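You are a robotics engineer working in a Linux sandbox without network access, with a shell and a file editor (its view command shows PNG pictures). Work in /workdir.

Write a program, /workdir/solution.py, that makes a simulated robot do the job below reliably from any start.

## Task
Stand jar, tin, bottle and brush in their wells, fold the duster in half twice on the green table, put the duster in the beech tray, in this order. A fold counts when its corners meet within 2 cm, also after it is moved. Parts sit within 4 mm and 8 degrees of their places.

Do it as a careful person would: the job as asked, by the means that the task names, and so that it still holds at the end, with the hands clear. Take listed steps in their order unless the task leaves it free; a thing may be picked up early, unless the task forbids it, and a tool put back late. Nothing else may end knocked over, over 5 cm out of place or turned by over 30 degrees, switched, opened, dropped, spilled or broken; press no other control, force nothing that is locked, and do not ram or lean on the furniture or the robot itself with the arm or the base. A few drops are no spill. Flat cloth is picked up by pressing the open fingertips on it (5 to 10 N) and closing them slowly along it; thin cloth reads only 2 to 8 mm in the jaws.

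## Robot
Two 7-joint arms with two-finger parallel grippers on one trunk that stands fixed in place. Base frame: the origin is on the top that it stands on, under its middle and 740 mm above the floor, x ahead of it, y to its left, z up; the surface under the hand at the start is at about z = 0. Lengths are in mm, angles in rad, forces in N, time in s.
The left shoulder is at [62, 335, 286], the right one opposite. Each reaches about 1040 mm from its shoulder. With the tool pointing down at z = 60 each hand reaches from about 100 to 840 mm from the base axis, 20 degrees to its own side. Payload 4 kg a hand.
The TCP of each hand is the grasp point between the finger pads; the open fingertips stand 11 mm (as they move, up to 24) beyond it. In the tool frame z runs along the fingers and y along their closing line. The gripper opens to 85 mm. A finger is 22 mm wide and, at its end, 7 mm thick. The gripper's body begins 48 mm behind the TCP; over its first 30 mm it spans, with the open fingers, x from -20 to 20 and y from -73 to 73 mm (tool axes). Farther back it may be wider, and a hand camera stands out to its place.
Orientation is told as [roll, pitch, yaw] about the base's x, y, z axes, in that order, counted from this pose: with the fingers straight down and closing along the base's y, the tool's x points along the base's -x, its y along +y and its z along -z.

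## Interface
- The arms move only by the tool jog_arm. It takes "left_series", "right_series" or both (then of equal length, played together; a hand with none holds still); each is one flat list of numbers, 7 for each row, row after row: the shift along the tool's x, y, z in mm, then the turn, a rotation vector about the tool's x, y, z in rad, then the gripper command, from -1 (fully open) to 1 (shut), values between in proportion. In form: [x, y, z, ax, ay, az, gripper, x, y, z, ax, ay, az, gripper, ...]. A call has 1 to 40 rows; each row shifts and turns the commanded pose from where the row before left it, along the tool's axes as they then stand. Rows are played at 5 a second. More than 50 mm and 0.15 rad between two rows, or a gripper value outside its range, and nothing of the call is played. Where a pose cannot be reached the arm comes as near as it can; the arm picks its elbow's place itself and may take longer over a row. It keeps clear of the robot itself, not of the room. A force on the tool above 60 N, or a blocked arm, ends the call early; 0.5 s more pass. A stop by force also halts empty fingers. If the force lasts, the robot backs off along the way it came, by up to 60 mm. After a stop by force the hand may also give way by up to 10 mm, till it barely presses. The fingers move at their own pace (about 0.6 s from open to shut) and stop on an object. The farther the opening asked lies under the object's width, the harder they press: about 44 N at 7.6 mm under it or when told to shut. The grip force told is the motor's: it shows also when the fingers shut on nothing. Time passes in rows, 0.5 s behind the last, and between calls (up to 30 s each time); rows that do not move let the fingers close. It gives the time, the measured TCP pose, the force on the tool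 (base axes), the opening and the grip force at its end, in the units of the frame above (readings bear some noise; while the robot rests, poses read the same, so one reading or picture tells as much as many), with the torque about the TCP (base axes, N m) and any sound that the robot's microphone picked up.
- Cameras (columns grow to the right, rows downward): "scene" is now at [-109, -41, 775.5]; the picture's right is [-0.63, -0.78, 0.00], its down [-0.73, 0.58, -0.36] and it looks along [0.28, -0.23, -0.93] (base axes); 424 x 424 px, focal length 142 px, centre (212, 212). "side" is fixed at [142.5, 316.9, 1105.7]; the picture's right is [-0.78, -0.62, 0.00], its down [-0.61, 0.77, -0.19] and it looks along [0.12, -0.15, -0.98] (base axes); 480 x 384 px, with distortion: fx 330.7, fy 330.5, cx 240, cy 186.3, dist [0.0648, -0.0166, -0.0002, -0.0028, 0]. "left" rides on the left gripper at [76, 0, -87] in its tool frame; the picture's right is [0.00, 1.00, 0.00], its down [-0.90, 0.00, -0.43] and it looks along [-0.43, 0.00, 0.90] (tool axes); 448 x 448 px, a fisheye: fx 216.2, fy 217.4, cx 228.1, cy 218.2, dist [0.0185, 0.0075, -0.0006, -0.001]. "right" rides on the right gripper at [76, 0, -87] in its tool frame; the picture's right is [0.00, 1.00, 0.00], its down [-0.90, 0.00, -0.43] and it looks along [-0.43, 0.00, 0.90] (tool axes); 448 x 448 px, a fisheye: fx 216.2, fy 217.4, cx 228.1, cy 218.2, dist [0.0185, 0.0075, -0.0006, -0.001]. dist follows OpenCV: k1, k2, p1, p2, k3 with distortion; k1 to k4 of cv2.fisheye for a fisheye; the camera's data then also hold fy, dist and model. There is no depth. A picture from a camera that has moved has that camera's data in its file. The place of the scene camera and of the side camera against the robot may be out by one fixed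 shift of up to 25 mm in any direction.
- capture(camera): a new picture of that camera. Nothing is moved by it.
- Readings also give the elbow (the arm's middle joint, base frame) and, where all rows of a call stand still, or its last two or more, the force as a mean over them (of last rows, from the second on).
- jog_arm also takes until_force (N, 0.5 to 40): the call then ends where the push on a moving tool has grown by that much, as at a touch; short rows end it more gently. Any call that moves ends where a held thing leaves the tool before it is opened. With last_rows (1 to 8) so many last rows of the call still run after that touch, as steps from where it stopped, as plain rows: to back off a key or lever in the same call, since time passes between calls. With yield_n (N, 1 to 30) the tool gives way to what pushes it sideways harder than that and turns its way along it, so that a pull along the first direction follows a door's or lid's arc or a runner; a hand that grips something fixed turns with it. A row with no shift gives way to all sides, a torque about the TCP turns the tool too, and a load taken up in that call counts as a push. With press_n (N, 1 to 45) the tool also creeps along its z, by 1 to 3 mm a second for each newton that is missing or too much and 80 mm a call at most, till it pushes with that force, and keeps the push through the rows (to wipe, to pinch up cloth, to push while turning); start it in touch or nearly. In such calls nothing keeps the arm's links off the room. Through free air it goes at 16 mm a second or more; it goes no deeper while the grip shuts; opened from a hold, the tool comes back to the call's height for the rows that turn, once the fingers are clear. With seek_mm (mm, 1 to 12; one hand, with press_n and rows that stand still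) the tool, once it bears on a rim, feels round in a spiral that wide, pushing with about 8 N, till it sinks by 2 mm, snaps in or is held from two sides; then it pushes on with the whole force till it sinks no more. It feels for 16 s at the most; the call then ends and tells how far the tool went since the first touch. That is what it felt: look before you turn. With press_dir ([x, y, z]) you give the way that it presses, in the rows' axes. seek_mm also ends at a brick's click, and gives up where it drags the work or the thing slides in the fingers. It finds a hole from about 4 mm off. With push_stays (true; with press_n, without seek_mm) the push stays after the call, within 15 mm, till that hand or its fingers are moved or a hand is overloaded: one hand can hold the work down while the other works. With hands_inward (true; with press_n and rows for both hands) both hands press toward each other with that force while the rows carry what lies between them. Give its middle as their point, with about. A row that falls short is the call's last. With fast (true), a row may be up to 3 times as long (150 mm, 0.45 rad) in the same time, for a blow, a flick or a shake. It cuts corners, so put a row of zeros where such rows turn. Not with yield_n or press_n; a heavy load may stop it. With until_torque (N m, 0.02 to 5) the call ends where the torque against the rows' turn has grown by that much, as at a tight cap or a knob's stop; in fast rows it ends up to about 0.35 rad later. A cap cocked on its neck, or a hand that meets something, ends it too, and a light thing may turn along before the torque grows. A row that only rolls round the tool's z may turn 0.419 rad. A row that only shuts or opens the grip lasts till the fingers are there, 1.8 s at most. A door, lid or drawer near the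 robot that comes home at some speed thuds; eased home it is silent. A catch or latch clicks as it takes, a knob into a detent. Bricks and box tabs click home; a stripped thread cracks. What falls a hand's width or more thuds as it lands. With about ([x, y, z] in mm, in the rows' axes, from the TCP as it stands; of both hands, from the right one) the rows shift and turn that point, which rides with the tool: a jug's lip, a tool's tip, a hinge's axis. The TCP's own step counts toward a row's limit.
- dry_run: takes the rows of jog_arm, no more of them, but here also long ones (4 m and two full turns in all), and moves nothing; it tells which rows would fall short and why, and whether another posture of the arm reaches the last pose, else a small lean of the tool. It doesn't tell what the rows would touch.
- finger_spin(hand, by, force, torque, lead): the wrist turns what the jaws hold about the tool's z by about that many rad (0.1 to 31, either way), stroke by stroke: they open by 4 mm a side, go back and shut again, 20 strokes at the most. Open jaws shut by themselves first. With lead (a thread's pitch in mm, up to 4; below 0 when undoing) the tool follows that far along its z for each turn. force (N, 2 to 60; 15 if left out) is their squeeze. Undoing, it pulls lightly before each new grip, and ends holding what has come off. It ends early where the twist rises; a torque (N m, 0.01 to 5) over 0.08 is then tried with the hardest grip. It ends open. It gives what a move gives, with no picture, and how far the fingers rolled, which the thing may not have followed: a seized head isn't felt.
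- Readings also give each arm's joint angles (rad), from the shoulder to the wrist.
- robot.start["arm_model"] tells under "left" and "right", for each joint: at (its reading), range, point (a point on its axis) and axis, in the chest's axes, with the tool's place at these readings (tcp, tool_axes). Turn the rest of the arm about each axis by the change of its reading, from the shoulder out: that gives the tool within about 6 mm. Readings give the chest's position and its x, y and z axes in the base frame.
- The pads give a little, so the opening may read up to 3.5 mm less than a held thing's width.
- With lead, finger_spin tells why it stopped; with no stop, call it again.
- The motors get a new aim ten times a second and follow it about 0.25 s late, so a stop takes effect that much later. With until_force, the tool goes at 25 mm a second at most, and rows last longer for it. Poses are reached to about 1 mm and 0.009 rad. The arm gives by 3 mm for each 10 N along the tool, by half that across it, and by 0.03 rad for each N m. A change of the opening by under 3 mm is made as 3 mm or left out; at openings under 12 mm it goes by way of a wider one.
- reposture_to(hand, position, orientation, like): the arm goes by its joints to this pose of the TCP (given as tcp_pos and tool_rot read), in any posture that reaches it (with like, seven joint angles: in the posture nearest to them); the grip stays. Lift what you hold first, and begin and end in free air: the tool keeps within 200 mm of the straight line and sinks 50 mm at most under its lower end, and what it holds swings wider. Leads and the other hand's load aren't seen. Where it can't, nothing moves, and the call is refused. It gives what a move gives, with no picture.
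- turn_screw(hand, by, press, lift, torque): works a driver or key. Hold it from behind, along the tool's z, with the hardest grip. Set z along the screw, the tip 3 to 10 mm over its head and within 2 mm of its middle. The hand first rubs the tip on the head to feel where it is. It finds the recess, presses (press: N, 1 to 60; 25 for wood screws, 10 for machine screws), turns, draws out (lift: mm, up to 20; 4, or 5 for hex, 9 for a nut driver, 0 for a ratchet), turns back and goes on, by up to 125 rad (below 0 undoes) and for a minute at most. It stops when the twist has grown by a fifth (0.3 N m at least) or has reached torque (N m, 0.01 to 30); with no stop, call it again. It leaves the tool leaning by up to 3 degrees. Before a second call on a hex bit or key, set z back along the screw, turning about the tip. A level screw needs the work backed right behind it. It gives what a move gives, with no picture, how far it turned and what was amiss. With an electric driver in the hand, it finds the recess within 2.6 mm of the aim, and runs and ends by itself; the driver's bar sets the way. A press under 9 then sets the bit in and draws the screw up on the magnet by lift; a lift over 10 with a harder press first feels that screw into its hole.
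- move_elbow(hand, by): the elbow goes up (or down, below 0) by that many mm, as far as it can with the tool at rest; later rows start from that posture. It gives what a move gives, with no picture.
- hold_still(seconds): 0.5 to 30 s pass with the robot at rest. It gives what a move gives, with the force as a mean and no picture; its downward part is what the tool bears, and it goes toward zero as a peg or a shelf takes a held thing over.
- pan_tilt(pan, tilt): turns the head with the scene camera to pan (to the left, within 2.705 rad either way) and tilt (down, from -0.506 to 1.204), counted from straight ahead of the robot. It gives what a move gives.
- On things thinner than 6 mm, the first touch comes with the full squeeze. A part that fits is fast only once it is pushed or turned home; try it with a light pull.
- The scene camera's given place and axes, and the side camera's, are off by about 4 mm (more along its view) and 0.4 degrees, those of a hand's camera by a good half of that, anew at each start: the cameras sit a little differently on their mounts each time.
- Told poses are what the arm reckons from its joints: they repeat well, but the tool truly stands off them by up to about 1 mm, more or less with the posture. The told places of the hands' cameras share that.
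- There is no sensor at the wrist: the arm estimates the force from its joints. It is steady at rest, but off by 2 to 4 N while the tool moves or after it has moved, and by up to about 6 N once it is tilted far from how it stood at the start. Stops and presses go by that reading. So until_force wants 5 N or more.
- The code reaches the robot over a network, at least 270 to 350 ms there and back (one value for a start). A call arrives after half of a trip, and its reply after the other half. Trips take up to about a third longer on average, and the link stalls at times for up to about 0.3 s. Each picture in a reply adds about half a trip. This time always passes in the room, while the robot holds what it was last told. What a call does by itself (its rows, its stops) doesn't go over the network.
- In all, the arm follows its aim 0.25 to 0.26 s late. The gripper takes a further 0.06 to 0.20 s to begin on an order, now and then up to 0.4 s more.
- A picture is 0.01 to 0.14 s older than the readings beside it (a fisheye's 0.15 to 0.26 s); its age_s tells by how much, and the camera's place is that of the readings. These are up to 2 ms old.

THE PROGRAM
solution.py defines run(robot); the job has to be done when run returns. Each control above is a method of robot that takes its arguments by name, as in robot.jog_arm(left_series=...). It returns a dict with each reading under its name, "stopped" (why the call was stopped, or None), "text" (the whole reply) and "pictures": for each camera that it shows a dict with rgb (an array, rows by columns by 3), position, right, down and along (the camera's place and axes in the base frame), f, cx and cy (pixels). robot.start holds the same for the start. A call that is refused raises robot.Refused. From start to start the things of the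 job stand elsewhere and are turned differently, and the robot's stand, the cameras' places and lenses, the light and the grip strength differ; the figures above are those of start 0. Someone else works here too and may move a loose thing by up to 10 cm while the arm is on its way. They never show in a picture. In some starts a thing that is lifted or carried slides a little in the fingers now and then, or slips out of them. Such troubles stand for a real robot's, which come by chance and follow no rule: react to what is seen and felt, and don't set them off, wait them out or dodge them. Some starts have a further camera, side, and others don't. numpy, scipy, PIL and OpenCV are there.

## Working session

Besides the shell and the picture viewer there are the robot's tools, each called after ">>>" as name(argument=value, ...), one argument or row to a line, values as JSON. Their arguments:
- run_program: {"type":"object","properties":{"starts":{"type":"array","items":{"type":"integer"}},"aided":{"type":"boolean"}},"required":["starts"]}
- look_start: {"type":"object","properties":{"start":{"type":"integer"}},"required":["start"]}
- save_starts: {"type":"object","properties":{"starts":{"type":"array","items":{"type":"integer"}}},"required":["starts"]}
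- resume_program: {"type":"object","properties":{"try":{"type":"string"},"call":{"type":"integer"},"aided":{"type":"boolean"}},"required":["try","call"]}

Start 0 reads:
time_s: 0.0
left_tcp_pos: [477.6, 420.6, 246.2]
left_tool_rot: [0.0, 0.0, 0.0]
left_contact_force: [0.1, -0.1, 0.1]
left_wrist_torque: [0.02, -0.01, -0.01]
left_opening: 85.2
left_finger_force: 0.1
left_joint angles: [0.466, 0.457, 1.004, 1.674, -0.405, 1.237, -2.515]
left_elbow: [234.0, 252.0, 661.0]
right_tcp_pos: [375.3, 25.5, 326.7]
right_tool_rot: [0.0, 0.0, 0.002]
right_contact_force: [0.2, -0.1, 0.0]
right_wrist_torque: [0.03, 0.03, 0.03]
right_opening: 85.2
right_finger_force: 0.0
right_joint angles: [0.845, 0.398, 0.005, 1.293, -0.002, 1.45, 2.302]
right_elbow: [172.1, -212.0, 674.2]
chest position: [-0.0, -0.1, 285.8]
chest axes: [[1.0, 0.0002, 0.0], [-0.0002, 1.0, 0.0], [0.0, 0.0, 1.0]]
head pan, tilt: [-0.677, 1.201]
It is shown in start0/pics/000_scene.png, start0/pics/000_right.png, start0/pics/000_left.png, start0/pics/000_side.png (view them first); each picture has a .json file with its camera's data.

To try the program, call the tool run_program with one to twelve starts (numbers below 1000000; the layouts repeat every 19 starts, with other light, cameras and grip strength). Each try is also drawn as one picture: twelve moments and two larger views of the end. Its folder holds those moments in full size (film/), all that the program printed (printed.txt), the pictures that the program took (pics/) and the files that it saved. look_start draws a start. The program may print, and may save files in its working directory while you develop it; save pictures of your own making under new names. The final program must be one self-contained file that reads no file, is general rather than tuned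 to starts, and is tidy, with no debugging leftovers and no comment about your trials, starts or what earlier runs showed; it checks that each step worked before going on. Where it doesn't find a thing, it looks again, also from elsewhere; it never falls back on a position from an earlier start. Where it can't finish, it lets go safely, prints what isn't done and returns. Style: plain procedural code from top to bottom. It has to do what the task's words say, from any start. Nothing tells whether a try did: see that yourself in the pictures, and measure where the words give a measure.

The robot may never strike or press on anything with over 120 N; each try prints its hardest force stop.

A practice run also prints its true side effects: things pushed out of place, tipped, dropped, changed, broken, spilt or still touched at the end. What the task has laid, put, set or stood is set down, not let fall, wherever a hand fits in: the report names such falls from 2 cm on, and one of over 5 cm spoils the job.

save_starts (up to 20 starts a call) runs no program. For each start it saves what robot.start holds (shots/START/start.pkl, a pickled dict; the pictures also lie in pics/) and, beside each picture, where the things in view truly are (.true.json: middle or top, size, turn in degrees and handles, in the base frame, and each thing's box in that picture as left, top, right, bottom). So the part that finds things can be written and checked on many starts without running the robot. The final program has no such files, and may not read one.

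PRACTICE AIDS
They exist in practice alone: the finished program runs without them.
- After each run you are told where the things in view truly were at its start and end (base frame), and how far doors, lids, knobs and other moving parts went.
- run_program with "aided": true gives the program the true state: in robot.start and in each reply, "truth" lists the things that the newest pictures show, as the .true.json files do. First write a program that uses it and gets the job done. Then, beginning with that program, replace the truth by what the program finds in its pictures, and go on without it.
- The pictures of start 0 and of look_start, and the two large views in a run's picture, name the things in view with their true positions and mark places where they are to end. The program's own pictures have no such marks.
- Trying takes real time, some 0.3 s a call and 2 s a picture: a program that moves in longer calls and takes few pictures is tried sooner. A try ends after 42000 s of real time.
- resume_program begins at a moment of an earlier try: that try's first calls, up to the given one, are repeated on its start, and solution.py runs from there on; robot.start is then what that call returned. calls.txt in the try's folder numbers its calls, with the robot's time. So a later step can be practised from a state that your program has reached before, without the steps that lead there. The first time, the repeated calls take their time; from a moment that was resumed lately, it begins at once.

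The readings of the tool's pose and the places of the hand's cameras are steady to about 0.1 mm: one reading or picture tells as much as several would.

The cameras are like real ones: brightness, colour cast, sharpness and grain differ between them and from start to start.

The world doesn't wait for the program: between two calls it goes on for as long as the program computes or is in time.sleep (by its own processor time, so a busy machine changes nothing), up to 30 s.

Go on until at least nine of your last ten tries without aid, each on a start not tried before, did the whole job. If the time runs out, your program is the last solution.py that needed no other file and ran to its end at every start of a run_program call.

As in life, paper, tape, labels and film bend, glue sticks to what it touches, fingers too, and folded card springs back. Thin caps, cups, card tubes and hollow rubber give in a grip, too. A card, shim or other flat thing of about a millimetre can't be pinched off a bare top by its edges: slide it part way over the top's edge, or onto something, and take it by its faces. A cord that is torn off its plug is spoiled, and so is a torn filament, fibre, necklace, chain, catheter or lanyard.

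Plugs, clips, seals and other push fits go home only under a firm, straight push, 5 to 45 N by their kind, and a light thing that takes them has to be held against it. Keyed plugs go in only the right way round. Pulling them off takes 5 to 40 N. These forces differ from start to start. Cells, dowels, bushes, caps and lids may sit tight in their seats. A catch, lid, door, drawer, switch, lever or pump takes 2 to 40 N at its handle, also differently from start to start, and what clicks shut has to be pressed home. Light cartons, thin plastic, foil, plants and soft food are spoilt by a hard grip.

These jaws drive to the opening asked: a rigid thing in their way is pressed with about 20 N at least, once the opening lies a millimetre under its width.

```bash
cd /workdir; ls -laR . | head -50; cat start0/pics/*.json; nproc; free -g; python3 -c "import cv2, scipy, numpy; print(cv2.__version__, scipy.__version__, numpy.__version__)"; pip list 2>/dev/null
```

```text
.:
total 16
drwxr-xr-x  4 agent agent 4096 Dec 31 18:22 .
drwxr-xr-x 22 root  root  4096 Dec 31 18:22 ..
drwxr-xr-x  2 agent agent 4096 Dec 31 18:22 pics
drwxr-xr-x  3 agent agent 4096 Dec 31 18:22 start0

./pics:
total 8
drwxr-xr-x 2 agent agent 4096 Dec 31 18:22 .
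drwxr-xr-x 4 agent agent 4096 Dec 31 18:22 ..

./start0:
total 12
drwxr-xr-x 3 agent agent 4096 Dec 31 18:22 .
drwxr-xr-x 4 agent agent 4096 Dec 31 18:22 ..
drwxr-xr-x 2 agent agent 4096 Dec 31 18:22 pics

./start0/pics:
total 1120
drwxr-xr-x 2 agent agent   4096 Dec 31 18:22 .
drwxr-xr-x 3 agent agent   4096 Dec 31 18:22 ..
-rw-r--r-- 1 agent agent    268 Jan  1  1970 000_left.json
-rw-r--r-- 1 agent agent 261922 Jan  1  1970 000_left.png
-rw-r--r-- 1 agent agent    267 Jan  1  1970 000_right.json
-rw-r--r-- 1 agent agent 312924 Jan  1  1970 000_right.png
-rw-r--r-- 1 agent agent    196 Jan  1  1970 000_scene.json
-rw-r--r-- 1 agent agent 275556 Jan  1  1970 000_scene.png
-rw-r--r-- 1 agent agent    276 Jan  1  1970 000_side.json
-rw-r--r-- 1 agent agent 262503 Jan  1  1970 000_side.png
{"position": [401.5, 420.2, 333.9], "right": [0.0008, 1.0, 0.0027], "down": [0.9024, -0.0018, 0.4308], "along": [0.4308, 0.0021, -0.9024], "f": 216.2, "cx": 228.1, "cy": 218.2, "fy": 217.4, "dist": [0.0185, 0.0075, -0.0006, -0.001], "model": "fisheye", "age_s": 0.241}{"position": [299.8, 25.7, 413.9], "right": [0.0005, 1.0, 0.0033], "down": [0.9025, -0.0018, 0.4306], "along": [0.4306, 0.0028, -0.9025], "f": 216.2, "cx": 228.1, "cy": 218.2, "fy": 217.4, "dist": [0.0185, 0.0075, -0.0006, -0.001], "model": "fisheye", "age_s": 0.222}{"position": [-109.0, -41.0, 775.5], "right": [-0.6262, -0.7796, 0.0], "down": [-0.7266, 0.5837, -0.3624], "along": [0.2825, -0.2269, -0.932], "f": 142.1, "cx": 212.0, "cy": 212.0, "age_s": 0.045}{"position": [142.5, 316.9, 1105.7], "right": [-0.7807, -0.6249, 0.0], "down": [-0.613, 0.7658, -0.1943], "along": [0.1214, -0.1517, -0.9809], "f": 330.7, "cx": 240.0, "cy": 186.3, "fy": 330.5, "dist": [0.0648, -0.0166, -0.0002, -0.0028, 0], "model": "radial", "age_s": 0.066}2
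               total        used        free      shared  buff/cache   available
Mem:               3           0           3           0           0           3
Swap:              0           0           0
4.12.0 1.16.1 2.3.5
```

View /workdir/start0/pics/000_scene.png

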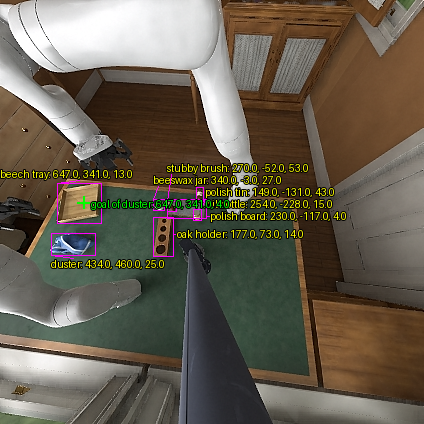

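View /workdir/start0/pics/000_right.png

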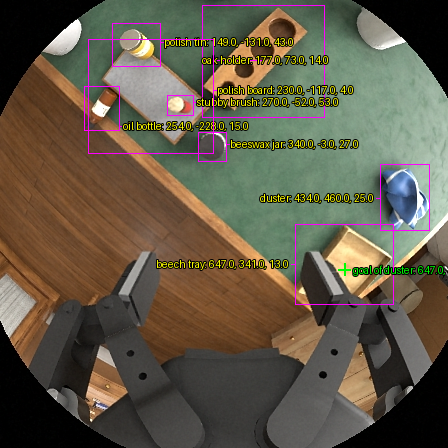

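View /workdir/start0/pics/000_left.png

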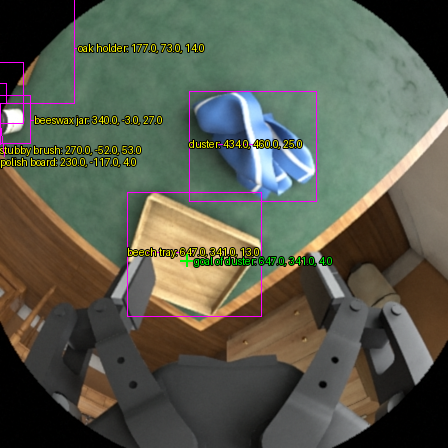

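View /workdir/start0/pics/000_side.png

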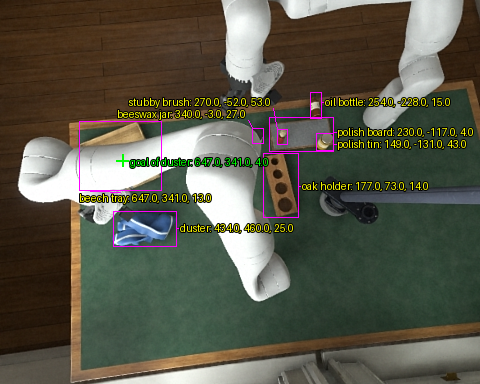

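>>> save_starts(
  starts=[0,1,2,3,4,5,6,7,8,9,10,11,12,13,14,15,16,17,18],
)

```text
shots/0: start.pkl, pics/000_scene.true.json, pics/000_right.true.json, pics/000_left.true.json, pics/000_side.true.json
shots/1: start.pkl, pics/000_scene.true.json, pics/000_right.true.json, pics/000_left.true.json, pics/000_side.true.json
shots/2: start.pkl, pics/000_scene.true.json, pics/000_right.true.json, pics/000_left.true.json, pics/000_side.true.json
shots/3: start.pkl, pics/000_scene.true.json, pics/000_right.true.json, pics/000_left.true.json, pics/000_side.true.json
shots/4: start.pkl, pics/000_scene.true.json, pics/000_right.true.json, pics/000_left.true.json, pics/000_side.true.json
shots/5: start.pkl, pics/000_scene.true.json, pics/000_right.true.json, pics/000_left.true.json, pics/000_side.true.json
shots/6: start.pkl, pics/000_scene.true.json, pics/000_right.true.json, pics/000_left.true.json, pics/000_side.true.json
shots/7: start.pkl, pics/000_scene.true.json, pics/000_right.true.json, pics/000_left.true.json, pics/000_side.true.json
shots/8: start.pkl, pics/000_scene.true.json, pics/000_right.true.json, pics/000_left.true.json, pics/000_side.true.json
shots/9: start.pkl, pics/000_scene.true.json, pics/000_right.true.json, pics/000_left.true.json, pics/000_side.true.json
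shots/10: start.pkl, pics/000_scene.true.json, pics/000_right.true.json, pics/000_left.true.json, pics/000_side.true.json
shots/11: start.pkl, pics/000_scene.true.json, pics/000_right.true.json, pics/000_left.true.json, pics/000_side.true.json
shots/12: start.pkl, pics/000_scene.true.json, pics/000_right.true.json, pics/000_left.true.json, pics/000_side.true.json
shots/13: start.pkl, pics/000_scene.true.json, pics/000_right.true.json, pics/000_left.true.json, pics/000_side.true.json
shots/14: start.pkl, pics/000_scene.true.json, pics/000_right.true.json, pics/000_left.true.json, pics/000_side.true.json
shots/15: start.pkl, pics/000_scene.true.json, pics/000_right.true.json, pics/000_left.true.json, pics/000_side.true.json
shots/16: start.pkl, pics/000_scene.true.json, pics/000_right.true.json, pics/000_left.true.json, pics/000_side.true.json
shots/17: start.pkl, pics/000_scene.true.json, pics/000_right.true.json, pics/000_left.true.json, pics/000_side.true.json
shots/18: start.pkl, pics/000_scene.true.json, pics/000_right.true.json, pics/000_left.true.json, pics/000_side.true.json
```

```bash
cd /workdir; ls shots/0 shots/0/pics; cat shots/0/pics/000_right.true.json; echo; python3 -c "
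import pickle,numpy as np
s=pickle.load(open('shots/0/start.pkl','rb'))
for k,v in s.items():
    if k=='pictures':
        for c,p in v.items(): print(c,{a:(b if a!='rgb' else b.shape) for a,b in p.items()})
    else: print(k,repr(v))
"
```

```text
shots/0:
pics
start.pkl

shots/0/pics:
000_left.json
000_left.png
000_left.true.json
000_right.json
000_right.png
000_right.true.json
000_scene.json
000_scene.png
000_scene.true.json
000_side.json
000_side.png
000_side.true.json
{"time_s": 0.0, "things": [{"name": "oak holder", "centre": [177.0, 73.0, 14.0], "size": [205.0, 68.0, 28.0], "yaw": -39.0, "tilt": 0, "foot_top_z": [0.0, 28.0], "box": [202, 5, 324, 117]}, {"name": "beeswax jar", "centre": [340.0, -3.0, 27.0], "size": [46.0, 46.0, 54.0], "yaw": 108.0, "tilt": 0, "foot_top_z": [0.0, 54.0], "box": [198, 132, 226, 161]}, {"name": "polish tin", "centre": [149.0, -131.0, 43.0], "size": [38.0, 38.0, 69.0], "yaw": -45.0, "tilt": 0, "foot_top_z": [8.0, 77.0], "box": [112, 23, 160, 66]}, {"name": "oil bottle", "centre": [254.0, -228.0, 15.0], "size": [30.0, 30.0, 84.0], "yaw": -135.0, "tilt": 90, "foot_top_z": [-3.0, 32.0], "box": [84, 86, 119, 130]}, {"name": "stubby brush", "centre": [270.0, -52.0, 53.0], "size": [24.0, 24.0, 90.0], "yaw": 97.0, "tilt": 0, "foot_top_z": [8.0, 98.0], "box": [167, 95, 193, 115]}, {"name": "duster", "centre": [434.0, 460.0, 25.0], "corners": [[527.0, 482.0, 1.0], [470.0, 556.0, 4.0], [360.0, 450.0, 15.0], [381.0, 369.0, 7.0]], "top_z": 74.0, "own_corners": [[389.0, 485.0, 1.0], [495.0, 543.0, 7.0], [527.0, 482.0, 1.0], [379.0, 440.0, 1.0]], "lies_open": 0.17, "box": [380, 164, 429, 230]}, {"name": "green table", "top": [88.0, 138.0, 0.0], "size": [1400.0, 800.0], "yaw": 45.0}, {"name": "beech tray", "top": [647.0, 341.0, 4.0], "size": [195.0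, 195.0], "yaw": 63.0}, {"name": "beech tray", "centre": [647.0, 341.0, 13.0], "size": [205.0, 205.0, 26.0], "yaw": 63.0, "tilt": 0, "foot_top_z": [0.0, 26.0], "box": [295, 224, 393, 304]}, {"name": "polish board", "centre": [230.0, -117.0, 4.0], "size": [210.0, 100.0, 8.0], "yaw": 45.0, "tilt": 0, "foot_top_z": [0.0, 8.0], "box": [88, 39, 213, 153]}]}
stopped None
text 'time_s: 0.0\nleft_tcp_pos: [477.6, 420.6, 246.2]\nleft_tool_rot: [0.0, 0.0, 0.0]\nleft_contact_force: [0.1, -0.1, 0.1]\nleft_wrist_torque: [0.02, -0.01, -0.01]\nleft_opening: 85.2\nleft_finger_force: 0.1\nleft_joint angles: [0.466, 0.457, 1.004, 1.674, -0.405, 1.237, -2.515]\nleft_elbow: [234.0, 252.0, 661.0]\nright_tcp_pos: [375.3, 25.5, 326.7]\nright_tool_rot: [0.0, 0.0, 0.002]\nright_contact_force: [0.2, -0.1, 0.0]\nright_wrist_torque: [0.03, 0.03, 0.03]\nright_opening: 85.2\nright_finger_force: 0.0\nright_joint angles: [0.845, 0.398, 0.005, 1.293, -0.002, 1.45, 2.302]\nright_elbow: [172.1, -212.0, 674.2]\nchest position: [-0.0, -0.1, 285.8]\nchest axes: [[1.0, 0.0002, 0.0], [-0.0002, 1.0, 0.0], [0.0, 0.0, 1.0]]\nhead pan, tilt: [-0.677, 1.201]'
time_s 0.0
left_tcp_pos [477.6, 420.6, 246.2]
left_tool_rot [0.0, 0.0, 0.0]
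left_contact_force [0.1, -0.1, 0.1]
left_wrist_torque [0.02, -0.01, -0.01]
left_opening 85.2
left_finger_force 0.1
left_joint angles [0.466, 0.457, 1.004, 1.674, -0.405, 1.237, -2.515]
left_elbow [234.0, 252.0, 661.0]
right_tcp_pos [375.3, 25.5, 326.7]
right_tool_rot [0.0, 0.0, 0.002]
right_contact_force [0.2, -0.1, 0.0]
right_wrist_torque [0.03, 0.03, 0.03]
right_opening 85.2
right_finger_force 0.0
right_joint angles [0.845, 0.398, 0.005, 1.293, -0.002, 1.45, 2.302]
right_elbow [172.1, -212.0, 674.2]
chest position [-0.0, -0.1, 285.8]
chest axes [[1.0, 0.0002, 0.0], [-0.0002, 1.0, 0.0], [0.0, 0.0, 1.0]]
head pan, tilt [-0.677, 1.201]
scene {'position': array([-109. ,  -41. ,  775.5]), 'right': array([-0.6262, -0.7796,  0.    ]), 'down': array([-0.7266,  0.5837, -0.3624]), 'along': array([ 0.2825, -0.2269, -0.932 ]), 'f': 142.1, 'cx': 212.0, 'cy': 212.0, 'age_s': 0.045, 'rgb': (424, 424, 3)}
right {'position': array([299.8,  25.7, 413.9]), 'right': array([5.0e-04, 1.0e+00, 3.3e-03]), 'down': array([ 0.9025, -0.0018,  0.4306]), 'along': array([ 0.4306,  0.0028, -0.9025]), 'f': 216.2, 'cx': 228.1, 'cy': 218.2, 'fy': 217.4, 'dist': array([ 0.0185,  0.0075, -0.0006, -0.001 ]), 'model': 'fisheye', 'age_s': 0.222, 'rgb': (448, 448, 3)}
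left {'position': array([401.5, 420.2, 333.9]), 'right': array([8.0e-04, 1.0e+00, 2.7e-03]), 'down': array([ 0.9024, -0.0018,  0.4308]), 'along': array([ 0.4308,  0.0021, -0.9024]), 'f': 216.2, 'cx': 228.1, 'cy': 218.2, 'fy': 217.4, 'dist': array([ 0.0185,  0.0075, -0.0006, -0.001 ]), 'model': 'fisheye', 'age_s': 0.241, 'rgb': (448, 448, 3)}
side {'position': array([ 142.5,  316.9, 1105.7]), 'right': array([-0.7807, -0.6249,  0.    ]), 'down': array([-0.613 ,  0.7658, -0.1943]), 'along': array([ 0.1214, -0.1517, -0.9809]), 'f': 330.7, 'cx': 240.0, 'cy': 186.3, 'fy': 330.5, 'dist': array([ 0.0648, -0.0166, -0.0002, -0.0028,  0.    ]), 'model': 'radial', 'age_s': 0.066, 'rgb': (384, 480, 3)}
arm_model {'left': {'at': [0.46635, 0.45693, 1.00391, 1.67325, -0.40492, 1.23691, -2.51502], 'range': [[-3.05433, 3.05433], [-2.19911, 2.19911], [-3.05433, 3.05433], [0.03491, 2.53073], [-3.05433, 3.05433], [-2.04204, 2.04204], [-3.05433, 3.05433]], 'point': [[60.0, 330.0, -128.3], [62.4, 334.8, 0.0], [148.2, 298.8, 188.8], [233.9, 251.8, 375.3], [396.1, 362.1, 304.6], [477.3, 420.6, 270.0], [477.5, 420.5, 102.5]], 'axis': [[0.0, 0.0, -1.0], [0.4497, 0.8932, 0.0], [0.394, -0.1984, 0.8974], [-0.4346, 0.8201, 0.3721], [0.7653, 0.5541, -0.3274], [-0.5865, 0.8099, -0.0002], [0.0004, 0.0001, -1.0]], 'slides': [False, False, False, False, False, False, False], 'tcp': [477.5, 420.5, -39.5], 'tool_axes': [[-1.0, -0.0002, -0.0004], [-0.0002, 1.0, 0.0001], [0.0004, 0.0001, -1.0]]}, 'right': {'at': [0.84526, 0.39741, 0.00489, 1.29311, -0.00227, 1.45054, 2.30191], 'range': [[-3.05433, 3.05433], [-2.19911, 2.19911], [-3.05433, 3.05433], [0.03491, 2.53073], [-3.05433, 3.05433], [-2.04204, 2.04204], [-3.05433, 3.05433]], 'point': [[60.0, -330.0, -128.3], [64.0, -333.6, 0.0], [122.8, -276.9, 194.0], [172.1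, -211.7, 388.0], [305.4, -53.3, 363.1], [375.4, 25.1, 350.5], [375.3, 25.3, 183.0]], 'axis': [[0.0, 0.0, 1.0], [-0.7481, 0.6636, 0.0], [-0.2568, -0.2895, -0.9221], [-0.7451, 0.667, -0.0019], [-0.6624, -0.7396, 0.1194], [-0.7449, 0.6672, 0.0003], [-0.0001, -0.0006, 1.0]], 'slides': [False, False, False, False, False, False, False], 'tcp': [375.3, 25.4, 41.0], 'tool_axes': [[-1.0, -0.0007, -0.0001], [-0.0007, 1.0, 0.0006], [0.0001, 0.0006, -1.0]]}}
```

>>> look_start(
  start=1,
)

```text
time_s: 0.0
left_tcp_pos: [438.2, 139.3, 259.7]
left_tool_rot: [0.0, 0.0, 0.0]
left_contact_force: [0.0, 0.0, 0.0]
left_wrist_torque: [0.0, 0.0, 0.0]
left_opening: 85.2
left_finger_force: 0.1
left_joint angles: [0.003, 0.393, -0.653, 1.614, 0.251, 1.22, 2.435]
left_elbow: [218.0, 335.8, 676.0]
right_tcp_pos: [426.4, -171.9, 350.8]
right_tool_rot: [0.0, 0.0, 0.0]
right_contact_force: [0.0, -0.2, 0.0]
right_wrist_torque: [0.03, -0.02, -0.02]
right_opening: 85.2
right_finger_force: 0.1
right_joint angles: [-0.18, 0.295, -0.796, 1.463, 0.211, 1.473, 2.525]
right_elbow: [175.0, -358.1, 690.1]
chest position: [0.0, -0.0, 285.9]
chest axes: [[1.0, 0.0, 0.0], [0.0, 1.0, 0.0], [0.0, 0.0, 1.0]]
head pan, tilt: [-0.382, 1.201]
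pictures: runs/002_start1/pics/000_scene.png, runs/002_start1/pics/000_right.png, runs/002_start1/pics/000_left.png, runs/002_start1/pics/000_side.png
```

```bash
cd /workdir; mkdir -p dev out; cat > dev/summ.py <<'E'
import pickle,json,glob,sys,numpy as np,cv2
ids=[int(a) for a in sys.argv[1:]] or range(19)
for i in ids:
    s=pickle.load(open(f'shots/{i}/start.pkl','rb'))
    T={}
    for f in glob.glob(f'shots/{i}/pics/*.true.json'):
        for t in json.load(open(f))['things']:
            T[t['name']+('' if 'centre' in t else '_top')]=t
    print('==',i,list(s['pictures']),s['left_tcp_pos'],s['right_tcp_pos'],s['pictures']['scene']['position'],s['pictures']['scene']['f'],s['text'].split('\n')[-1], s['chest position'] if 'chest position' in s else s['text'].split('\n')[-3])
    for n,t in sorted(T.items()):
        print('   ',n,{k:v for k,v in t.items() if k not in('name','box','corners')})
E
python3 dev/summ.py | sed 's/\.0\b//g' | cut -c1-220
```

```text
== 0 ['scene', 'right', 'left', 'side'] [477.6, 420.6, 246.2] [375.3, 25.5, 326.7] [-109.   -41.   775.5] 142.1 head pan, tilt: [-0.677, 1.201] [-0, -0.1, 285.8]
    beech tray {'centre': [647, 341, 13], 'size': [205, 205, 26], 'yaw': 63, 'tilt': 0, 'foot_top_z': [0, 26]}
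    beech tray_top {'top': [647, 341, 4], 'size': [195, 195], 'yaw': 63}
    beeswax jar {'centre': [340, -3, 27], 'size': [46, 46, 54], 'yaw': 108, 'tilt': 0, 'foot_top_z': [0, 54]}
    duster {'centre': [434, 460, 25], 'top_z': 74, 'own_corners': [[389, 485, 1], [495, 543, 7], [527, 482, 1], [379, 440, 1]], 'lies_open': 0.17}
    green table_top {'top': [88, 138, 0], 'size': [1400, 800], 'yaw': 45}
    oak holder {'centre': [177, 73, 14], 'size': [205, 68, 28], 'yaw': -39, 'tilt': 0, 'foot_top_z': [0, 28]}
    oil bottle {'centre': [254, -228, 15], 'size': [30, 30, 84], 'yaw': -135, 'tilt': 90, 'foot_top_z': [-3, 32]}
    polish board {'centre': [230, -117, 4], 'size': [210, 100, 8], 'yaw': 45, 'tilt': 0, 'foot_top_z': [0, 8]}
    polish tin {'centre': [149, -131, 43], 'size': [38, 38, 69], 'yaw': -45, 'tilt': 0, 'foot_top_z': [8, 77]}
    stubby brush {'centre': [270, -52, 53], 'size': [24, 24, 90], 'yaw': 97, 'tilt': 0, 'foot_top_z': [8, 98]}
== 1 ['scene', 'right', 'left', 'side'] [438.2, 139.3, 259.7] [426.4, -171.9, 350.8] [-99.3 -24.4 775.6] 149.9 head pan, tilt: [-0.382, 1.201] [0, -0, 285.9]
    beech tray {'centre': [463, 300, 13], 'size': [205, 205, 26], 'yaw': 99, 'tilt': 0, 'foot_top_z': [0, 26]}
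    beech tray_top {'top': [463, 300, 4], 'size': [195, 195], 'yaw': 99}
    beeswax jar {'centre': [436, -104, 27], 'size': [46, 46, 54], 'yaw': -14, 'tilt': 0, 'foot_top_z': [0, 54]}
    duster {'centre': [265, 373, 24], 'top_z': 72, 'own_corners': [[215, 388, 1], [294, 465, 8], [338, 424, 1], [242, 317, 30]], 'lies_open': 0.18}
    green table_top {'top': [215, -190, 0], 'size': [1400, 800], 'yaw': 90}
    oak holder {'centre': [326, -272, 14], 'size': [205, 68, 28], 'yaw': 83, 'tilt': 0, 'foot_top_z': [0, 28]}
    oil bottle {'centre': [575, -342, 15], 'size': [30, 30, 84], 'yaw': 86, 'tilt': 90, 'foot_top_z': [-3, 32]}
    polish board {'centre': [479, -272, 4], 'size': [210, 100, 8], 'yaw': 86, 'tilt': 0, 'foot_top_z': [0, 8]}
    polish tin {'centre': [444, -311, 43], 'size': [38, 38, 69], 'yaw': -168, 'tilt': 0, 'foot_top_z': [8, 77]}
    stubby brush {'centre': [504, -205, 53], 'size': [24, 24, 90], 'yaw': -139, 'tilt': 0, 'foot_top_z': [8, 98]}
== 2 ['scene', 'right', 'left', 'side'] [390.8, 469.3, 338.3] [375, 32.8, 353.6] [-96.3  14.9 775.5] 152 head pan, tilt: [0.229, 1.201] [0.1, 0, 285.9]
    beech tray {'centre': [426, 533, 13], 'size': [205, 205, 26], 'yaw': 80, 'tilt': 0, 'foot_top_z': [0, 26]}
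    beech tray_top {'top': [426, 533, 4], 'size': [195, 195], 'yaw': 80}
    beeswax jar {'centre': [456, 116, 35], 'size': [46, 46, 54], 'yaw': -144, 'tilt': 0, 'foot_top_z': [8, 62]}
    duster {'centre': [151, 599, 26], 'top_z': 93, 'own_corners': [[111, 634, 1], [185, 680, 4], [239, 646, 1], [103, 578, 35]], 'lies_open': 0.15}
    green table_top {'top': [165, 110, 0], 'size': [1400, 800], 'yaw': 90}
    oak holder {'centre': [260, 60, 14], 'size': [205, 68, 28], 'yaw': -51, 'tilt': 0, 'foot_top_z': [0, 28]}
    oil bottle {'centre': [546, -15, 15], 'size': [30, 30, 84], 'yaw': -92, 'tilt': 90, 'foot_top_z': [-3, 32]}
    polish board {'centre': [445, 30, 4], 'size': [210, 100, 8], 'yaw': 90, 'tilt': 0, 'foot_top_z': [0, 8]}
    polish tin {'centre': [418, -67, 43], 'size': [38, 38, 69], 'yaw': -46, 'tilt': 0, 'foot_top_z': [8, 77]}
    stubby brush {'centre': [468, 34, 53], 'size': [24, 24, 90], 'yaw': 96, 'tilt': 0, 'foot_top_z': [8, 98]}
== 3 ['scene', 'right', 'left', 'side'] [410.2, 476.4, 268.1] [373.7, 42.9, 258.5] [-94.8   5.8 775.5] 166.4 head pan, tilt: [0.089, 1.201] [-0.1, 0, 285.8]
    beech tray {'centre': [375, 719, 13], 'size': [205, 205, 26], 'yaw': 107, 'tilt': 0, 'foot_top_z': [0, 26]}
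    beech tray_top {'top': [375, 719, 4], 'size': [195, 195], 'yaw': 107}
    beeswax jar {'centre': [377, 208, 35], 'size': [46, 46, 54], 'yaw': 90, 'tilt': 0, 'foot_top_z': [8, 62]}
    duster {'centre': [172, 727, 26], 'top_z': 70, 'own_corners': [[128, 743, 1], [206, 823, 6], [237, 785, 1], [128, 663, 1]], 'lies_open': 0.18}
    green table_top {'top': [115, 210, 0], 'size': [1400, 800], 'yaw': 90}
    oak holder {'centre': [223, 172, 14], 'size': [205, 68, 28], 'yaw': 42, 'tilt': 0, 'foot_top_z': [0, 28]}
    oil bottle {'centre': [436, 102, 50], 'size': [30, 30, 84], 'yaw': -179, 'tilt': 0, 'foot_top_z': [8, 92]}
    polish board {'centre': [395, 130, 4], 'size': [210, 100, 8], 'yaw': 90, 'tilt': 0, 'foot_top_z': [0, 8]}
    polish tin {'centre': [500, 174, 19], 'size': [38, 38, 69], 'yaw': 90, 'tilt': 90, 'foot_top_z': [-3, 41]}
    stubby brush {'centre': [427, 220, 53], 'size': [24, 24, 90], 'yaw': -1, 'tilt': 0, 'foot_top_z': [8, 98]}
== 4 ['scene', 'right', 'left', 'side'] [426.3, 619.8, 284.3] [374.8, 31.2, 247.5] [-96.8  17.  775.5] 142.1 head pan, tilt: [0.264, 1.201] [-0, -0.1, 285.9]
    beech tray {'centre': [326, 701, 13], 'size': [205, 205, 26], 'yaw': 74, 'tilt': 0, 'foot_top_z': [0, 26]}
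    beech tray_top {'top': [326, 701, 4], 'size': [195, 195], 'yaw': 74}
    beeswax jar {'centre': [317, 249, 27], 'size': [46, 46, 54], 'yaw': 160, 'tilt': 0, 'foot_top_z': [0, 54]}
    duster {'centre': [113, 668, 25], 'top_z': 66, 'own_corners': [[68, 668, 2], [96, 756, 5], [167, 745, 1], [87, 558, 11]], 'lies_open': 0.19}
    green table_top {'top': [65, 160, 0], 'size': [1400, 800], 'yaw': 90}
    oak holder {'centre': [187, -29, 14], 'size': [205, 68, 28], 'yaw': 81, 'tilt': 0, 'foot_top_z': [0, 28]}
    oil bottle {'centre': [365, 43, 50], 'size': [30, 30, 84], 'yaw': -15, 'tilt': 0, 'foot_top_z': [8, 92]}
    polish board {'centre': [345, 80, 4], 'size': [210, 100, 8], 'yaw': 90, 'tilt': 0, 'foot_top_z': [0, 8]}
    polish tin {'centre': [261, -27, 19], 'size': [38, 38, 69], 'yaw': -89, 'tilt': 90, 'foot_top_z': [-5, 43]}
    stubby brush {'centre': [337, 142, 53], 'size': [24, 24, 90], 'yaw': -23, 'tilt': 0, 'foot_top_z': [8, 98]}
== 5 ['scene', 'right', 'left', 'side'] [436.1, 613.3, 263.6] [375.8, 6, 327.8] [-99.7  25.5 775.6] 142.1 head pan, tilt: [0.4, 1.201] [0, 0, 285.7]
    beech tray {'centre': [390, 714, 13], 'size': [205, 205, 26], 'yaw': 89, 'tilt': 0, 'foot_top_z': [0, 26]}
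    beech tray_top {'top': [390, 714, 4], 'size': [195, 195], 'yaw': 89}
    beeswax jar {'centre': [467, 270, 27], 'size': [46, 46, 54], 'yaw': 82, 'tilt': 0, 'foot_top_z': [0, 54]}
    duster {'centre': [217, 718, 23], 'top_z': 60, 'own_corners': [[170, 733, 5], [241, 806, 3], [288, 789, 1], [250, 594, 14]], 'lies_open': 0.23}
    green table_top {'top': [165, 210, 0], 'size': [1400, 800], 'yaw': 90}
    oak holder {'centre': [272, 97, 14], 'size': [205, 68, 28], 'yaw': 70, 'tilt': 0, 'foot_top_z': [0, 28]}
    oil bottle {'centre': [479, 38, 50], 'size': [30, 30, 84], 'yaw': 8, 'tilt': 0, 'foot_top_z': [8, 92]}
    polish board {'centre': [441, 125, 4], 'size': [210, 100, 8], 'yaw': 90, 'tilt': 0, 'foot_top_z': [0, 8]}
    polish tin {'centre': [341, 59, 19], 'size': [38, 38, 69], 'yaw': 87, 'tilt': 90, 'foot_top_z': [-7, 44]}
    stubby brush {'centre': [469, 143, 53], 'size': [24, 24, 90], 'yaw': 90, 'tilt': 0, 'foot_top_z': [8, 98]}
== 6 ['scene', 'right', 'left', 'side'] [454, 528.1, 308.3] [373.3, 38.6, 272.5] [-9.190e+01 -1.000e-01  7.774e+02] 170.1 head pan, tilt: [-0.002, 1.173] [0, 0.2, 285.9]
    beech tray {'centre': [439, 595, 13], 'size': [205, 205, 26], 'yaw': 90, 'tilt': 0, 'foot_top_z': [0, 26]}
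    beech tray_top {'top': [439, 595, 4], 'size': [195, 195], 'yaw': 90}
    beeswax jar {'centre': [452, 95, 27], 'size': [46, 46, 54], 'yaw': -3, 'tilt': 0, 'foot_top_z': [0, 54]}
    duster {'centre': [209, 551, 21], 'top_z': 70, 'own_corners': [[153, 575, 1], [214, 639, 5], [295, 611, 2], [244, 396, 11]], 'lies_open': 0.27}
    green table_top {'top': [215, 10, 0], 'size': [1400, 800], 'yaw': 90}
    oak holder {'centre': [306, 8, 14], 'size': [205, 68, 28], 'yaw': -84, 'tilt': 0, 'foot_top_z': [0, 28]}
    oil bottle {'centre': [521, -117, 50], 'size': [30, 30, 84], 'yaw': -102, 'tilt': 0, 'foot_top_z': [8, 92]}
    polish board {'centre': [481, -70, 4], 'size': [210, 100, 8], 'yaw': 84, 'tilt': 0, 'foot_top_z': [0, 8]}
    polish tin {'centre': [463, -228, 19], 'size': [38, 38, 69], 'yaw': -10, 'tilt': 90, 'foot_top_z': [-6, 44]}
    stubby brush {'centre': [481, -17, 53], 'size': [24, 24, 90], 'yaw': 133, 'tilt': 0, 'foot_top_z': [8, 98]}
== 7 ['scene', 'right', 'left', 'side'] [445.4, 606.4, 291] [372.1, 52.8, 353.9] [-99.7  10.3 772.9] 142.1 head pan, tilt: [0.169, 1.243] [0.2, -0, 285.7]
    beech tray {'centre': [280, 555, 13], 'size': [205, 205, 26], 'yaw': 90, 'tilt': 0, 'foot_top_z': [0, 26]}
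    beech tray_top {'top': [280, 555, 4], 'size': [195, 195], 'yaw': 90}
    beeswax jar {'centre': [309, 179, 27], 'size': [46, 46, 54], 'yaw': -73, 'tilt': 0, 'foot_top_z': [0, 54]}
    duster {'centre': [62, 687, 24], 'top_z': 68, 'own_corners': [[11, 692, 1], [72, 765, 4], [138, 742, 3], [6, 599, 15]], 'lies_open': 0.19}
    green table_top {'top': [15, 110, 0], 'size': [1400, 800], 'yaw': 90}
    oak holder {'centre': [109, 128, 14], 'size': [205, 68, 28], 'yaw': -171, 'tilt': 0, 'foot_top_z': [0, 28]}
    oil bottle {'centre': [265, -71, 50], 'size': [30, 30, 84], 'yaw': 40, 'tilt': 0, 'foot_top_z': [8, 92]}
    polish board {'centre': [289, 24, 4], 'size': [210, 100, 8], 'yaw': 86, 'tilt': 0, 'foot_top_z': [0, 8]}
    polish tin {'centre': [390, -52, 19], 'size': [38, 38, 69], 'yaw': -92, 'tilt': 90, 'foot_top_z': [-7, 44]}
    stubby brush {'centre': [318, 40, 53], 'size': [24, 24, 90], 'yaw': 86, 'tilt': 0, 'foot_top_z': [8, 98]}
== 8 ['scene', 'right', 'left', 'side'] [399, 620.7, 327.7] [371.5, 58.4, 225.5] [-95.2   8.7 775.5] 158.3 head pan, tilt: [0.134, 1.201] [-0.2, -0.1, 285.8]
    beech tray {'centre': [362, 788, 13], 'size': [205, 205, 26], 'yaw': 83, 'tilt': 0, 'foot_top_z': [0, 26]}
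    beech tray_top {'top': [362, 788, 4], 'size': [195, 195], 'yaw': 83}
    beeswax jar {'centre': [406, 208, 35], 'size': [46, 46, 54], 'yaw': -64, 'tilt': 0, 'foot_top_z': [8, 62]}
    duster {'centre': [136, 725, 23], 'top_z': 61, 'own_corners': [[92, 717, 1], [103, 818, 1], [136, 776, 1], [128, 603, 1]], 'lies_open': 0.17}
    green table_top {'top': [115, 210, 0], 'size': [1400, 800], 'yaw': 90}
    oak holder {'centre': [203, 170, 14], 'size': [205, 68, 28], 'yaw': 65, 'tilt': 0, 'foot_top_z': [0, 28]}
    oil bottle {'centre': [363, 35, 50], 'size': [30, 30, 84], 'yaw': -103, 'tilt': 0, 'foot_top_z': [8, 92]}
    polish board {'centre': [395, 130, 4], 'size': [210, 100, 8], 'yaw': 90, 'tilt': 0, 'foot_top_z': [0, 8]}
    polish tin {'centre': [369, 100, 43], 'size': [38, 38, 69], 'yaw': 90, 'tilt': 0, 'foot_top_z': [8, 77]}
    stubby brush {'centre': [385, 292, 45], 'size': [24, 24, 90], 'yaw': 93, 'tilt': 0, 'foot_top_z': [0, 90]}
== 9 ['scene', 'right', 'left', 'side'] [506.7, 540.6, 245.7] [375.1, -28.5, 266.3] [-97.9 -20.7 775.5] 142.1 head pan, tilt: [-0.321, 1.201] [0.1, -0.1, 285.9]
    beech tray {'centre': [736, 378, 13], 'size': [205, 205, 26], 'yaw': 44, 'tilt': 0, 'foot_top_z': [0, 26]}
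    beech tray_top {'top': [736, 378, 4], 'size': [195, 195], 'yaw': 44}
    beeswax jar {'centre': [361, -27, 35], 'size': [46, 46, 54], 'yaw': 114, 'tilt': 0, 'foot_top_z': [8, 62]}
    duster {'centre': [639, 600, 24], 'top_z': 66, 'own_corners': [[613, 649, 6], [717, 640, 4], [720, 562, 1], [525, 562, 11]], 'lies_open': 0.2}
    green table_top {'top': [230, 209, 0], 'size': [1400, 800], 'yaw': 45}
    oak holder {'centre': [246, 18, 14], 'size': [205, 68, 28], 'yaw': 58, 'tilt': 0, 'foot_top_z': [0, 28]}
    oil bottle {'centre': [410, -137, 15], 'size': [30, 30, 84], 'yaw': -135, 'tilt': 90, 'foot_top_z': [-7, 36]}
    polish board {'centre': [371, -46, 4], 'size': [210, 100, 8], 'yaw': 45, 'tilt': 0, 'foot_top_z': [0, 8]}
    polish tin {'centre': [276, -83, 43], 'size': [38, 38, 69], 'yaw': -30, 'tilt': 0, 'foot_top_z': [8, 77]}
    stubby brush {'centre': [435, -33, 53], 'size': [24, 24, 90], 'yaw': -133, 'tilt': 0, 'foot_top_z': [8, 98]}
== 10 ['scene', 'right', 'left', 'side'] [428.8, 618.1, 265.1] [373.1, 50.8, 284.4] [-99.7  25.4 775.5] 142.1 head pan, tilt: [0.398, 1.201] [0.1, 0.3, 285.7]
    beech tray {'centre': [425, 692, 13], 'size': [205, 205, 26], 'yaw': 76, 'tilt': 0, 'foot_top_z': [0, 26]}
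    beech tray_top {'top': [425, 692, 4], 'size': [195, 195], 'yaw': 76}
    beeswax jar {'centre': [402, 289, 27], 'size': [46, 46, 54], 'yaw': 87, 'tilt': 0, 'foot_top_z': [0, 54]}
    duster {'centre': [190, 670, 23], 'top_z': 66, 'own_corners': [[146, 665, 1], [184, 769, 8], [246, 734, 1], [150, 624, 1]], 'lies_open': 0.16}
    green table_top {'top': [165, 210, 0], 'size': [1400, 800], 'yaw': 90}
    oak holder {'centre': [293, 153, 14], 'size': [205, 68, 28], 'yaw': -73, 'tilt': 0, 'foot_top_z': [0, 28]}
    oil bottle {'centre': [433, 44, 50], 'size': [30, 30, 84], 'yaw': -130, 'tilt': 0, 'foot_top_z': [8, 92]}
    polish board {'centre': [444, 139, 4], 'size': [210, 100, 8], 'yaw': 87, 'tilt': 0, 'foot_top_z': [0, 8]}
    polish tin {'centre': [470, 109, 43], 'size': [38, 38, 69], 'yaw': -38, 'tilt': 0, 'foot_top_z': [8, 77]}
    stubby brush {'centre': [467, 185, 53], 'size': [24, 24, 90], 'yaw': -175, 'tilt': 0, 'foot_top_z': [8, 98]}
== 11 ['scene', 'right', 'left', 'side'] [416.2, 549.4, 338.6] [374.6, 34.1, 290.9] [-96.4  15.4 775.5] 145.8 head pan, tilt: [0.237, 1.201] [-0, -0, 285.6]
    beech tray {'centre': [399, 795, 13], 'size': [205, 205, 26], 'yaw': 92, 'tilt': 0, 'foot_top_z': [0, 26]}
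    beech tray_top {'top': [399, 795, 4], 'size': [195, 195], 'yaw': 92}
    beeswax jar {'centre': [367, 343, 27], 'size': [46, 46, 54], 'yaw': -50, 'tilt': 0, 'foot_top_z': [0, 54]}
    duster {'centre': [140, 775, 23], 'top_z': 59, 'own_corners': [[94, 778, 1], [145, 854, 5], [211, 844, 2], [98, 695, 4]], 'lies_open': 0.17}
    green table_top {'top': [115, 260, 0], 'size': [1400, 800], 'yaw': 90}
    oak holder {'centre': [202, 147, 14], 'size': [205, 68, 28], 'yaw': -98, 'tilt': 0, 'foot_top_z': [0, 28]}
    oil bottle {'centre': [447, 40, 15], 'size': [30, 30, 84], 'yaw': -172, 'tilt': 90, 'foot_top_z': [-6, 35]}
    polish board {'centre': [389, 184, 4], 'size': [210, 100, 8], 'yaw': 94, 'tilt': 0, 'foot_top_z': [0, 8]}
    polish tin {'centre': [367, 101, 43], 'size': [38, 38, 69], 'yaw': 75, 'tilt': 0, 'foot_top_z': [8, 77]}
    stubby brush {'centre': [394, 178, 53], 'size': [24, 24, 90], 'yaw': -104, 'tilt': 0, 'foot_top_z': [8, 98]}
== 12 ['scene', 'right', 'left', 'side'] [443.3, 597, 288.8] [374.9, 32.8, 245.1] [-95.6  11.5 775.5] 151.3 head pan, tilt: [0.176, 1.201] [-0, -0.1, 285.8]
    beech tray {'centre': [386, 747, 13], 'size': [205, 205, 26], 'yaw': 86, 'tilt': 0, 'foot_top_z': [0, 26]}
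    beech tray_top {'top': [386, 747, 4], 'size': [195, 195], 'yaw': 86}
    beeswax jar {'centre': [413, 156, 35], 'size': [46, 46, 54], 'yaw': 146, 'tilt': 0, 'foot_top_z': [8, 62]}
    duster {'centre': [92, 748, 24], 'top_z': 68, 'own_corners': [[40, 763, 1], [105, 825, 9], [152, 817, 1], [60, 645, 12]], 'lies_open': 0.2}
    green table_top {'top': [115, 210, 0], 'size': [1400, 800], 'yaw': 90}
    oak holder {'centre': [233, 132, 14], 'size': [205, 68, 28], 'yaw': 81, 'tilt': 0, 'foot_top_z': [0, 28]}
    oil bottle {'centre': [308, 25, 15], 'size': [30, 30, 84], 'yaw': -71, 'tilt': 90, 'foot_top_z': [-7, 36]}
    polish board {'centre': [380, 149, 4], 'size': [210, 100, 8], 'yaw': 99, 'tilt': 0, 'foot_top_z': [0, 8]}
    polish tin {'centre': [396, 82, 43], 'size': [38, 38, 69], 'yaw': 174, 'tilt': 0, 'foot_top_z': [8, 77]}
    stubby brush {'centre': [362, 297, 45], 'size': [24, 24, 90], 'yaw': 8, 'tilt': 0, 'foot_top_z': [0, 90]}
== 13 ['scene', 'right', 'left', 'side'] [373.5, 503.7, 331] [375.6, 14.8, 250] [-97.2  18.3 775.5] 142.1 head pan, tilt: [0.283, 1.201] [0, -0, 285.8]
    beech tray {'centre': [331, 608, 13], 'size': [205, 205, 26], 'yaw': 92, 'tilt': 0, 'foot_top_z': [0, 26]}
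    beech tray_top {'top': [331, 608, 4], 'size': [195, 195], 'yaw': 92}
    beeswax jar {'centre': [358, 249, 27], 'size': [46, 46, 54], 'yaw': -24, 'tilt': 0, 'foot_top_z': [0, 54]}
    duster {'centre': [106, 713, 21], 'top_z': 57, 'own_corners': [[63, 708, 1], [71, 816, 23], [171, 782, 1], [77, 671, 1]], 'lies_open': 0.19}
    green table_top {'top': [65, 160, 0], 'size': [1400, 800], 'yaw': 90}
    oak holder {'centre': [175, 33, 14], 'size': [205, 68, 28], 'yaw': 45, 'tilt': 0, 'foot_top_z': [0, 28]}
    oil bottle {'centre': [339, 0, 50], 'size': [30, 30, 84], 'yaw': 166, 'tilt': 0, 'foot_top_z': [8, 92]}
    polish board {'centre': [345, 80, 4], 'size': [210, 100, 8], 'yaw': 90, 'tilt': 0, 'foot_top_z': [0, 8]}
    polish tin {'centre': [446, 177, 19], 'size': [38, 38, 69], 'yaw': 89, 'tilt': 90, 'foot_top_z': [-3, 41]}
    stubby brush {'centre': [373, 98, 53], 'size': [24, 24, 90], 'yaw': 90, 'tilt': 0, 'foot_top_z': [8, 98]}
== 14 ['scene', 'right', 'left', 'side'] [428.3, 457.2, 275.1] [376.1, 0.1, 268.7] [-95.9  12.7 775.5] 142.1 head pan, tilt: [0.195, 1.201] [-0, -0, 285.6]
    beech tray {'centre': [263, 720, 13], 'size': [205, 205, 26], 'yaw': 81, 'tilt': 0, 'foot_top_z': [0, 26]}
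    beech tray_top {'top': [263, 720, 4], 'size': [195, 195], 'yaw': 81}
    beeswax jar {'centre': [230, 290, 27], 'size': [46, 46, 54], 'yaw': -69, 'tilt': 0, 'foot_top_z': [0, 54]}
    duster {'centre': [-6, 765, 20], 'top_z': 59, 'own_corners': [[-46, 794, 1], [27, 856, 7], [96, 798, 1], [-65, 727, 1]], 'lies_open': 0.19}
    green table_top {'top': [15, 210, 0], 'size': [1400, 800], 'yaw': 90}
    oak holder {'centre': [111, 64, 14], 'size': [205, 68, 28], 'yaw': -89, 'tilt': 0, 'foot_top_z': [0, 28]}
    oil bottle {'centre': [339, 46, 50], 'size': [30, 30, 84], 'yaw': 66, 'tilt': 0, 'foot_top_z': [8, 92]}
    polish board {'centre': [295, 130, 4], 'size': [210, 100, 8], 'yaw': 90, 'tilt': 0, 'foot_top_z': [0, 8]}
    polish tin {'centre': [336, 175, 43], 'size': [38, 38, 69], 'yaw': -179, 'tilt': 0, 'foot_top_z': [8, 77]}
    stubby brush {'centre': [275, 163, 53], 'size': [24, 24, 90], 'yaw': 134, 'tilt': 0, 'foot_top_z': [8, 98]}
== 15 ['scene', 'right', 'left', 'side'] [484.7, 452.4, 284.6] [374.7, -35.8, 333.4] [-107.2  -38.6  775.5] 142.1 head pan, tilt: [-0.632, 1.201] [0, 0, 285.8]
    beech tray {'centre': [637, 301, 13], 'size': [205, 205, 26], 'yaw': 42, 'tilt': 0, 'foot_top_z': [0, 26]}
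    beech tray_top {'top': [637, 301, 4], 'size': [195, 195], 'yaw': 42}
    beeswax jar {'centre': [304, -90, 35], 'size': [46, 46, 54], 'yaw': 16, 'tilt': 0, 'foot_top_z': [8, 62]}
    duster {'centre': [507, 472, 26], 'top_z': 78, 'own_corners': [[464, 505, 1], [573, 540, 9], [603, 498, 1], [409, 470, 1]], 'lies_open': 0.18}
    green table_top {'top': [88, 138, 0], 'size': [1400, 800], 'yaw': 45}
    oak holder {'centre': [134, 60, 14], 'size': [205, 68, 28], 'yaw': -60, 'tilt': 0, 'foot_top_z': [0, 28]}
    oil bottle {'centre': [277, -203, 15], 'size': [30, 30, 84], 'yaw': 44, 'tilt': 90, 'foot_top_z': [-3, 32]}
    polish board {'centre': [231, -119, 4], 'size': [210, 100, 8], 'yaw': 43, 'tilt': 0, 'foot_top_z': [0, 8]}
    polish tin {'centre': [141, -168, 43], 'size': [38, 38, 69], 'yaw': -113, 'tilt': 0, 'foot_top_z': [8, 77]}
    stubby brush {'centre': [358, -14, 45], 'size': [24, 24, 90], 'yaw': -95, 'tilt': 0, 'foot_top_z': [0, 90]}
== 16 ['scene', 'right', 'left', 'side'] [419, 424, 352.8] [374.2, -38.3, 335.9] [-100.3  -26.6  775.6] 142.1 head pan, tilt: [-0.419, 1.201] [0.1, 0.1, 285.8]
    beech tray_top {'top': [774, 367, 4], 'size': [195, 195], 'yaw': 50}
    beeswax jar {'centre': [397, -10, 35], 'size': [46, 46, 54], 'yaw': 130, 'tilt': 0, 'foot_top_z': [8, 62]}
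    duster {'centre': [609, 586, 24], 'top_z': 63, 'own_corners': [[594, 643, 4], [682, 618, 5], [699, 563, 1], [501, 573, 10]], 'lies_open': 0.18}
    green table_top {'top': [194, 173, 0], 'size': [1400, 800], 'yaw': 45}
    oak holder {'centre': [323, 73, 14], 'size': [205, 68, 28], 'yaw': -131, 'tilt': 0, 'foot_top_z': [0, 28]}
    oil bottle {'centre': [319, -135, 50], 'size': [30, 30, 84], 'yaw': 59, 'tilt': 0, 'foot_top_z': [8, 92]}
    polish board {'centre': [332, -81, 4], 'size': [210, 100, 8], 'yaw': 44, 'tilt': 0, 'foot_top_z': [0, 8]}
    polish tin {'centre': [223, -206, 19], 'size': [38, 38, 69], 'yaw': -47, 'tilt': 90, 'foot_top_z': [-7, 44]}
    stubby brush {'centre': [342, -56, 53], 'size': [24, 24, 90], 'yaw': 147, 'tilt': 0, 'foot_top_z': [8, 98]}
== 17 ['scene', 'right', 'left', 'side'] [464, 543.6, 261.3] [452.4, 82, 296.3] [-91.7  17.7 779.1] 143.4 head pan, tilt: [0.253, 1.147] [-0.1, -0, 285.8]
    beech tray {'centre': [410, 760, 13], 'size': [205, 205, 26], 'yaw': 86, 'tilt': 0, 'foot_top_z': [0, 26]}
    beech tray_top {'top': [410, 760, 4], 'size': [195, 195], 'yaw': 86}
    beeswax jar {'centre': [402, 336, 27], 'size': [46, 46, 54], 'yaw': -117, 'tilt': 0, 'foot_top_z': [0, 54]}
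    duster {'centre': [140, 771, 24], 'top_z': 76, 'own_corners': [[81, 776, 1], [164, 864, 1], [203, 836, 1], [162, 642, 1]], 'lies_open': 0.22}
    green table_top {'top': [165, 260, 0], 'size': [1400, 800], 'yaw': 90}
    oak holder {'centre': [278, 169, 14], 'size': [205, 68, 28], 'yaw': 98, 'tilt': 0, 'foot_top_z': [0, 28]}
    oil bottle {'centre': [414, 95, 50], 'size': [30, 30, 84], 'yaw': -146, 'tilt': 0, 'foot_top_z': [8, 92]}
    polish board {'centre': [449, 177, 4], 'size': [210, 100, 8], 'yaw': 86, 'tilt': 0, 'foot_top_z': [0, 8]}
    polish tin {'centre': [478, 134, 43], 'size': [38, 38, 69], 'yaw': -93, 'tilt': 0, 'foot_top_z': [8, 77]}
    stubby brush {'centre': [362, 177, 45], 'size': [24, 24, 90], 'yaw': -1, 'tilt': 0, 'foot_top_z': [0, 90]}
== 18 ['scene', 'right', 'left', 'side'] [435.8, 613, 311.1] [373.7, 44.4, 254.6] [-96.8  16.9 775.5] 150.1 head pan, tilt: [0.262, 1.201] [-0.1, -0.1, 285.7]
    beech tray {'centre': [408, 691, 13], 'size': [205, 205, 26], 'yaw': 85, 'tilt': 0, 'foot_top_z': [0, 26]}
    beech tray_top {'top': [408, 691, 4], 'size': [195, 195], 'yaw': 85}
    beeswax jar {'centre': [465, 92, 35], 'size': [46, 46, 54], 'yaw': 156, 'tilt': 0, 'foot_top_z': [8, 62]}
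    duster {'centre': [200, 723, 24], 'top_z': 69, 'own_corners': [[144, 701, 1], [194, 815, 5], [232, 812, 2], [192, 606, 9]], 'lies_open': 0.2}
    green table_top {'top': [165, 160, 0], 'size': [1400, 800], 'yaw': 90}
    oak holder {'centre': [276, 70, 14], 'size': [205, 68, 28], 'yaw': 74, 'tilt': 0, 'foot_top_z': [0, 28]}
    oil bottle {'centre': [421, -22, 50], 'size': [30, 30, 84], 'yaw': -141, 'tilt': 0, 'foot_top_z': [8, 92]}
    polish board {'centre': [436, 84, 4], 'size': [210, 100, 8], 'yaw': 99, 'tilt': 0, 'foot_top_z': [0, 8]}
    polish tin {'centre': [373, -60, 19], 'size': [38, 38, 69], 'yaw': 103, 'tilt': 90, 'foot_top_z': [-6, 44]}
    stubby brush {'centre': [456, 185, 53], 'size': [24, 24, 90], 'yaw': -134, 'tilt': 0, 'foot_top_z': [8, 98]}
```

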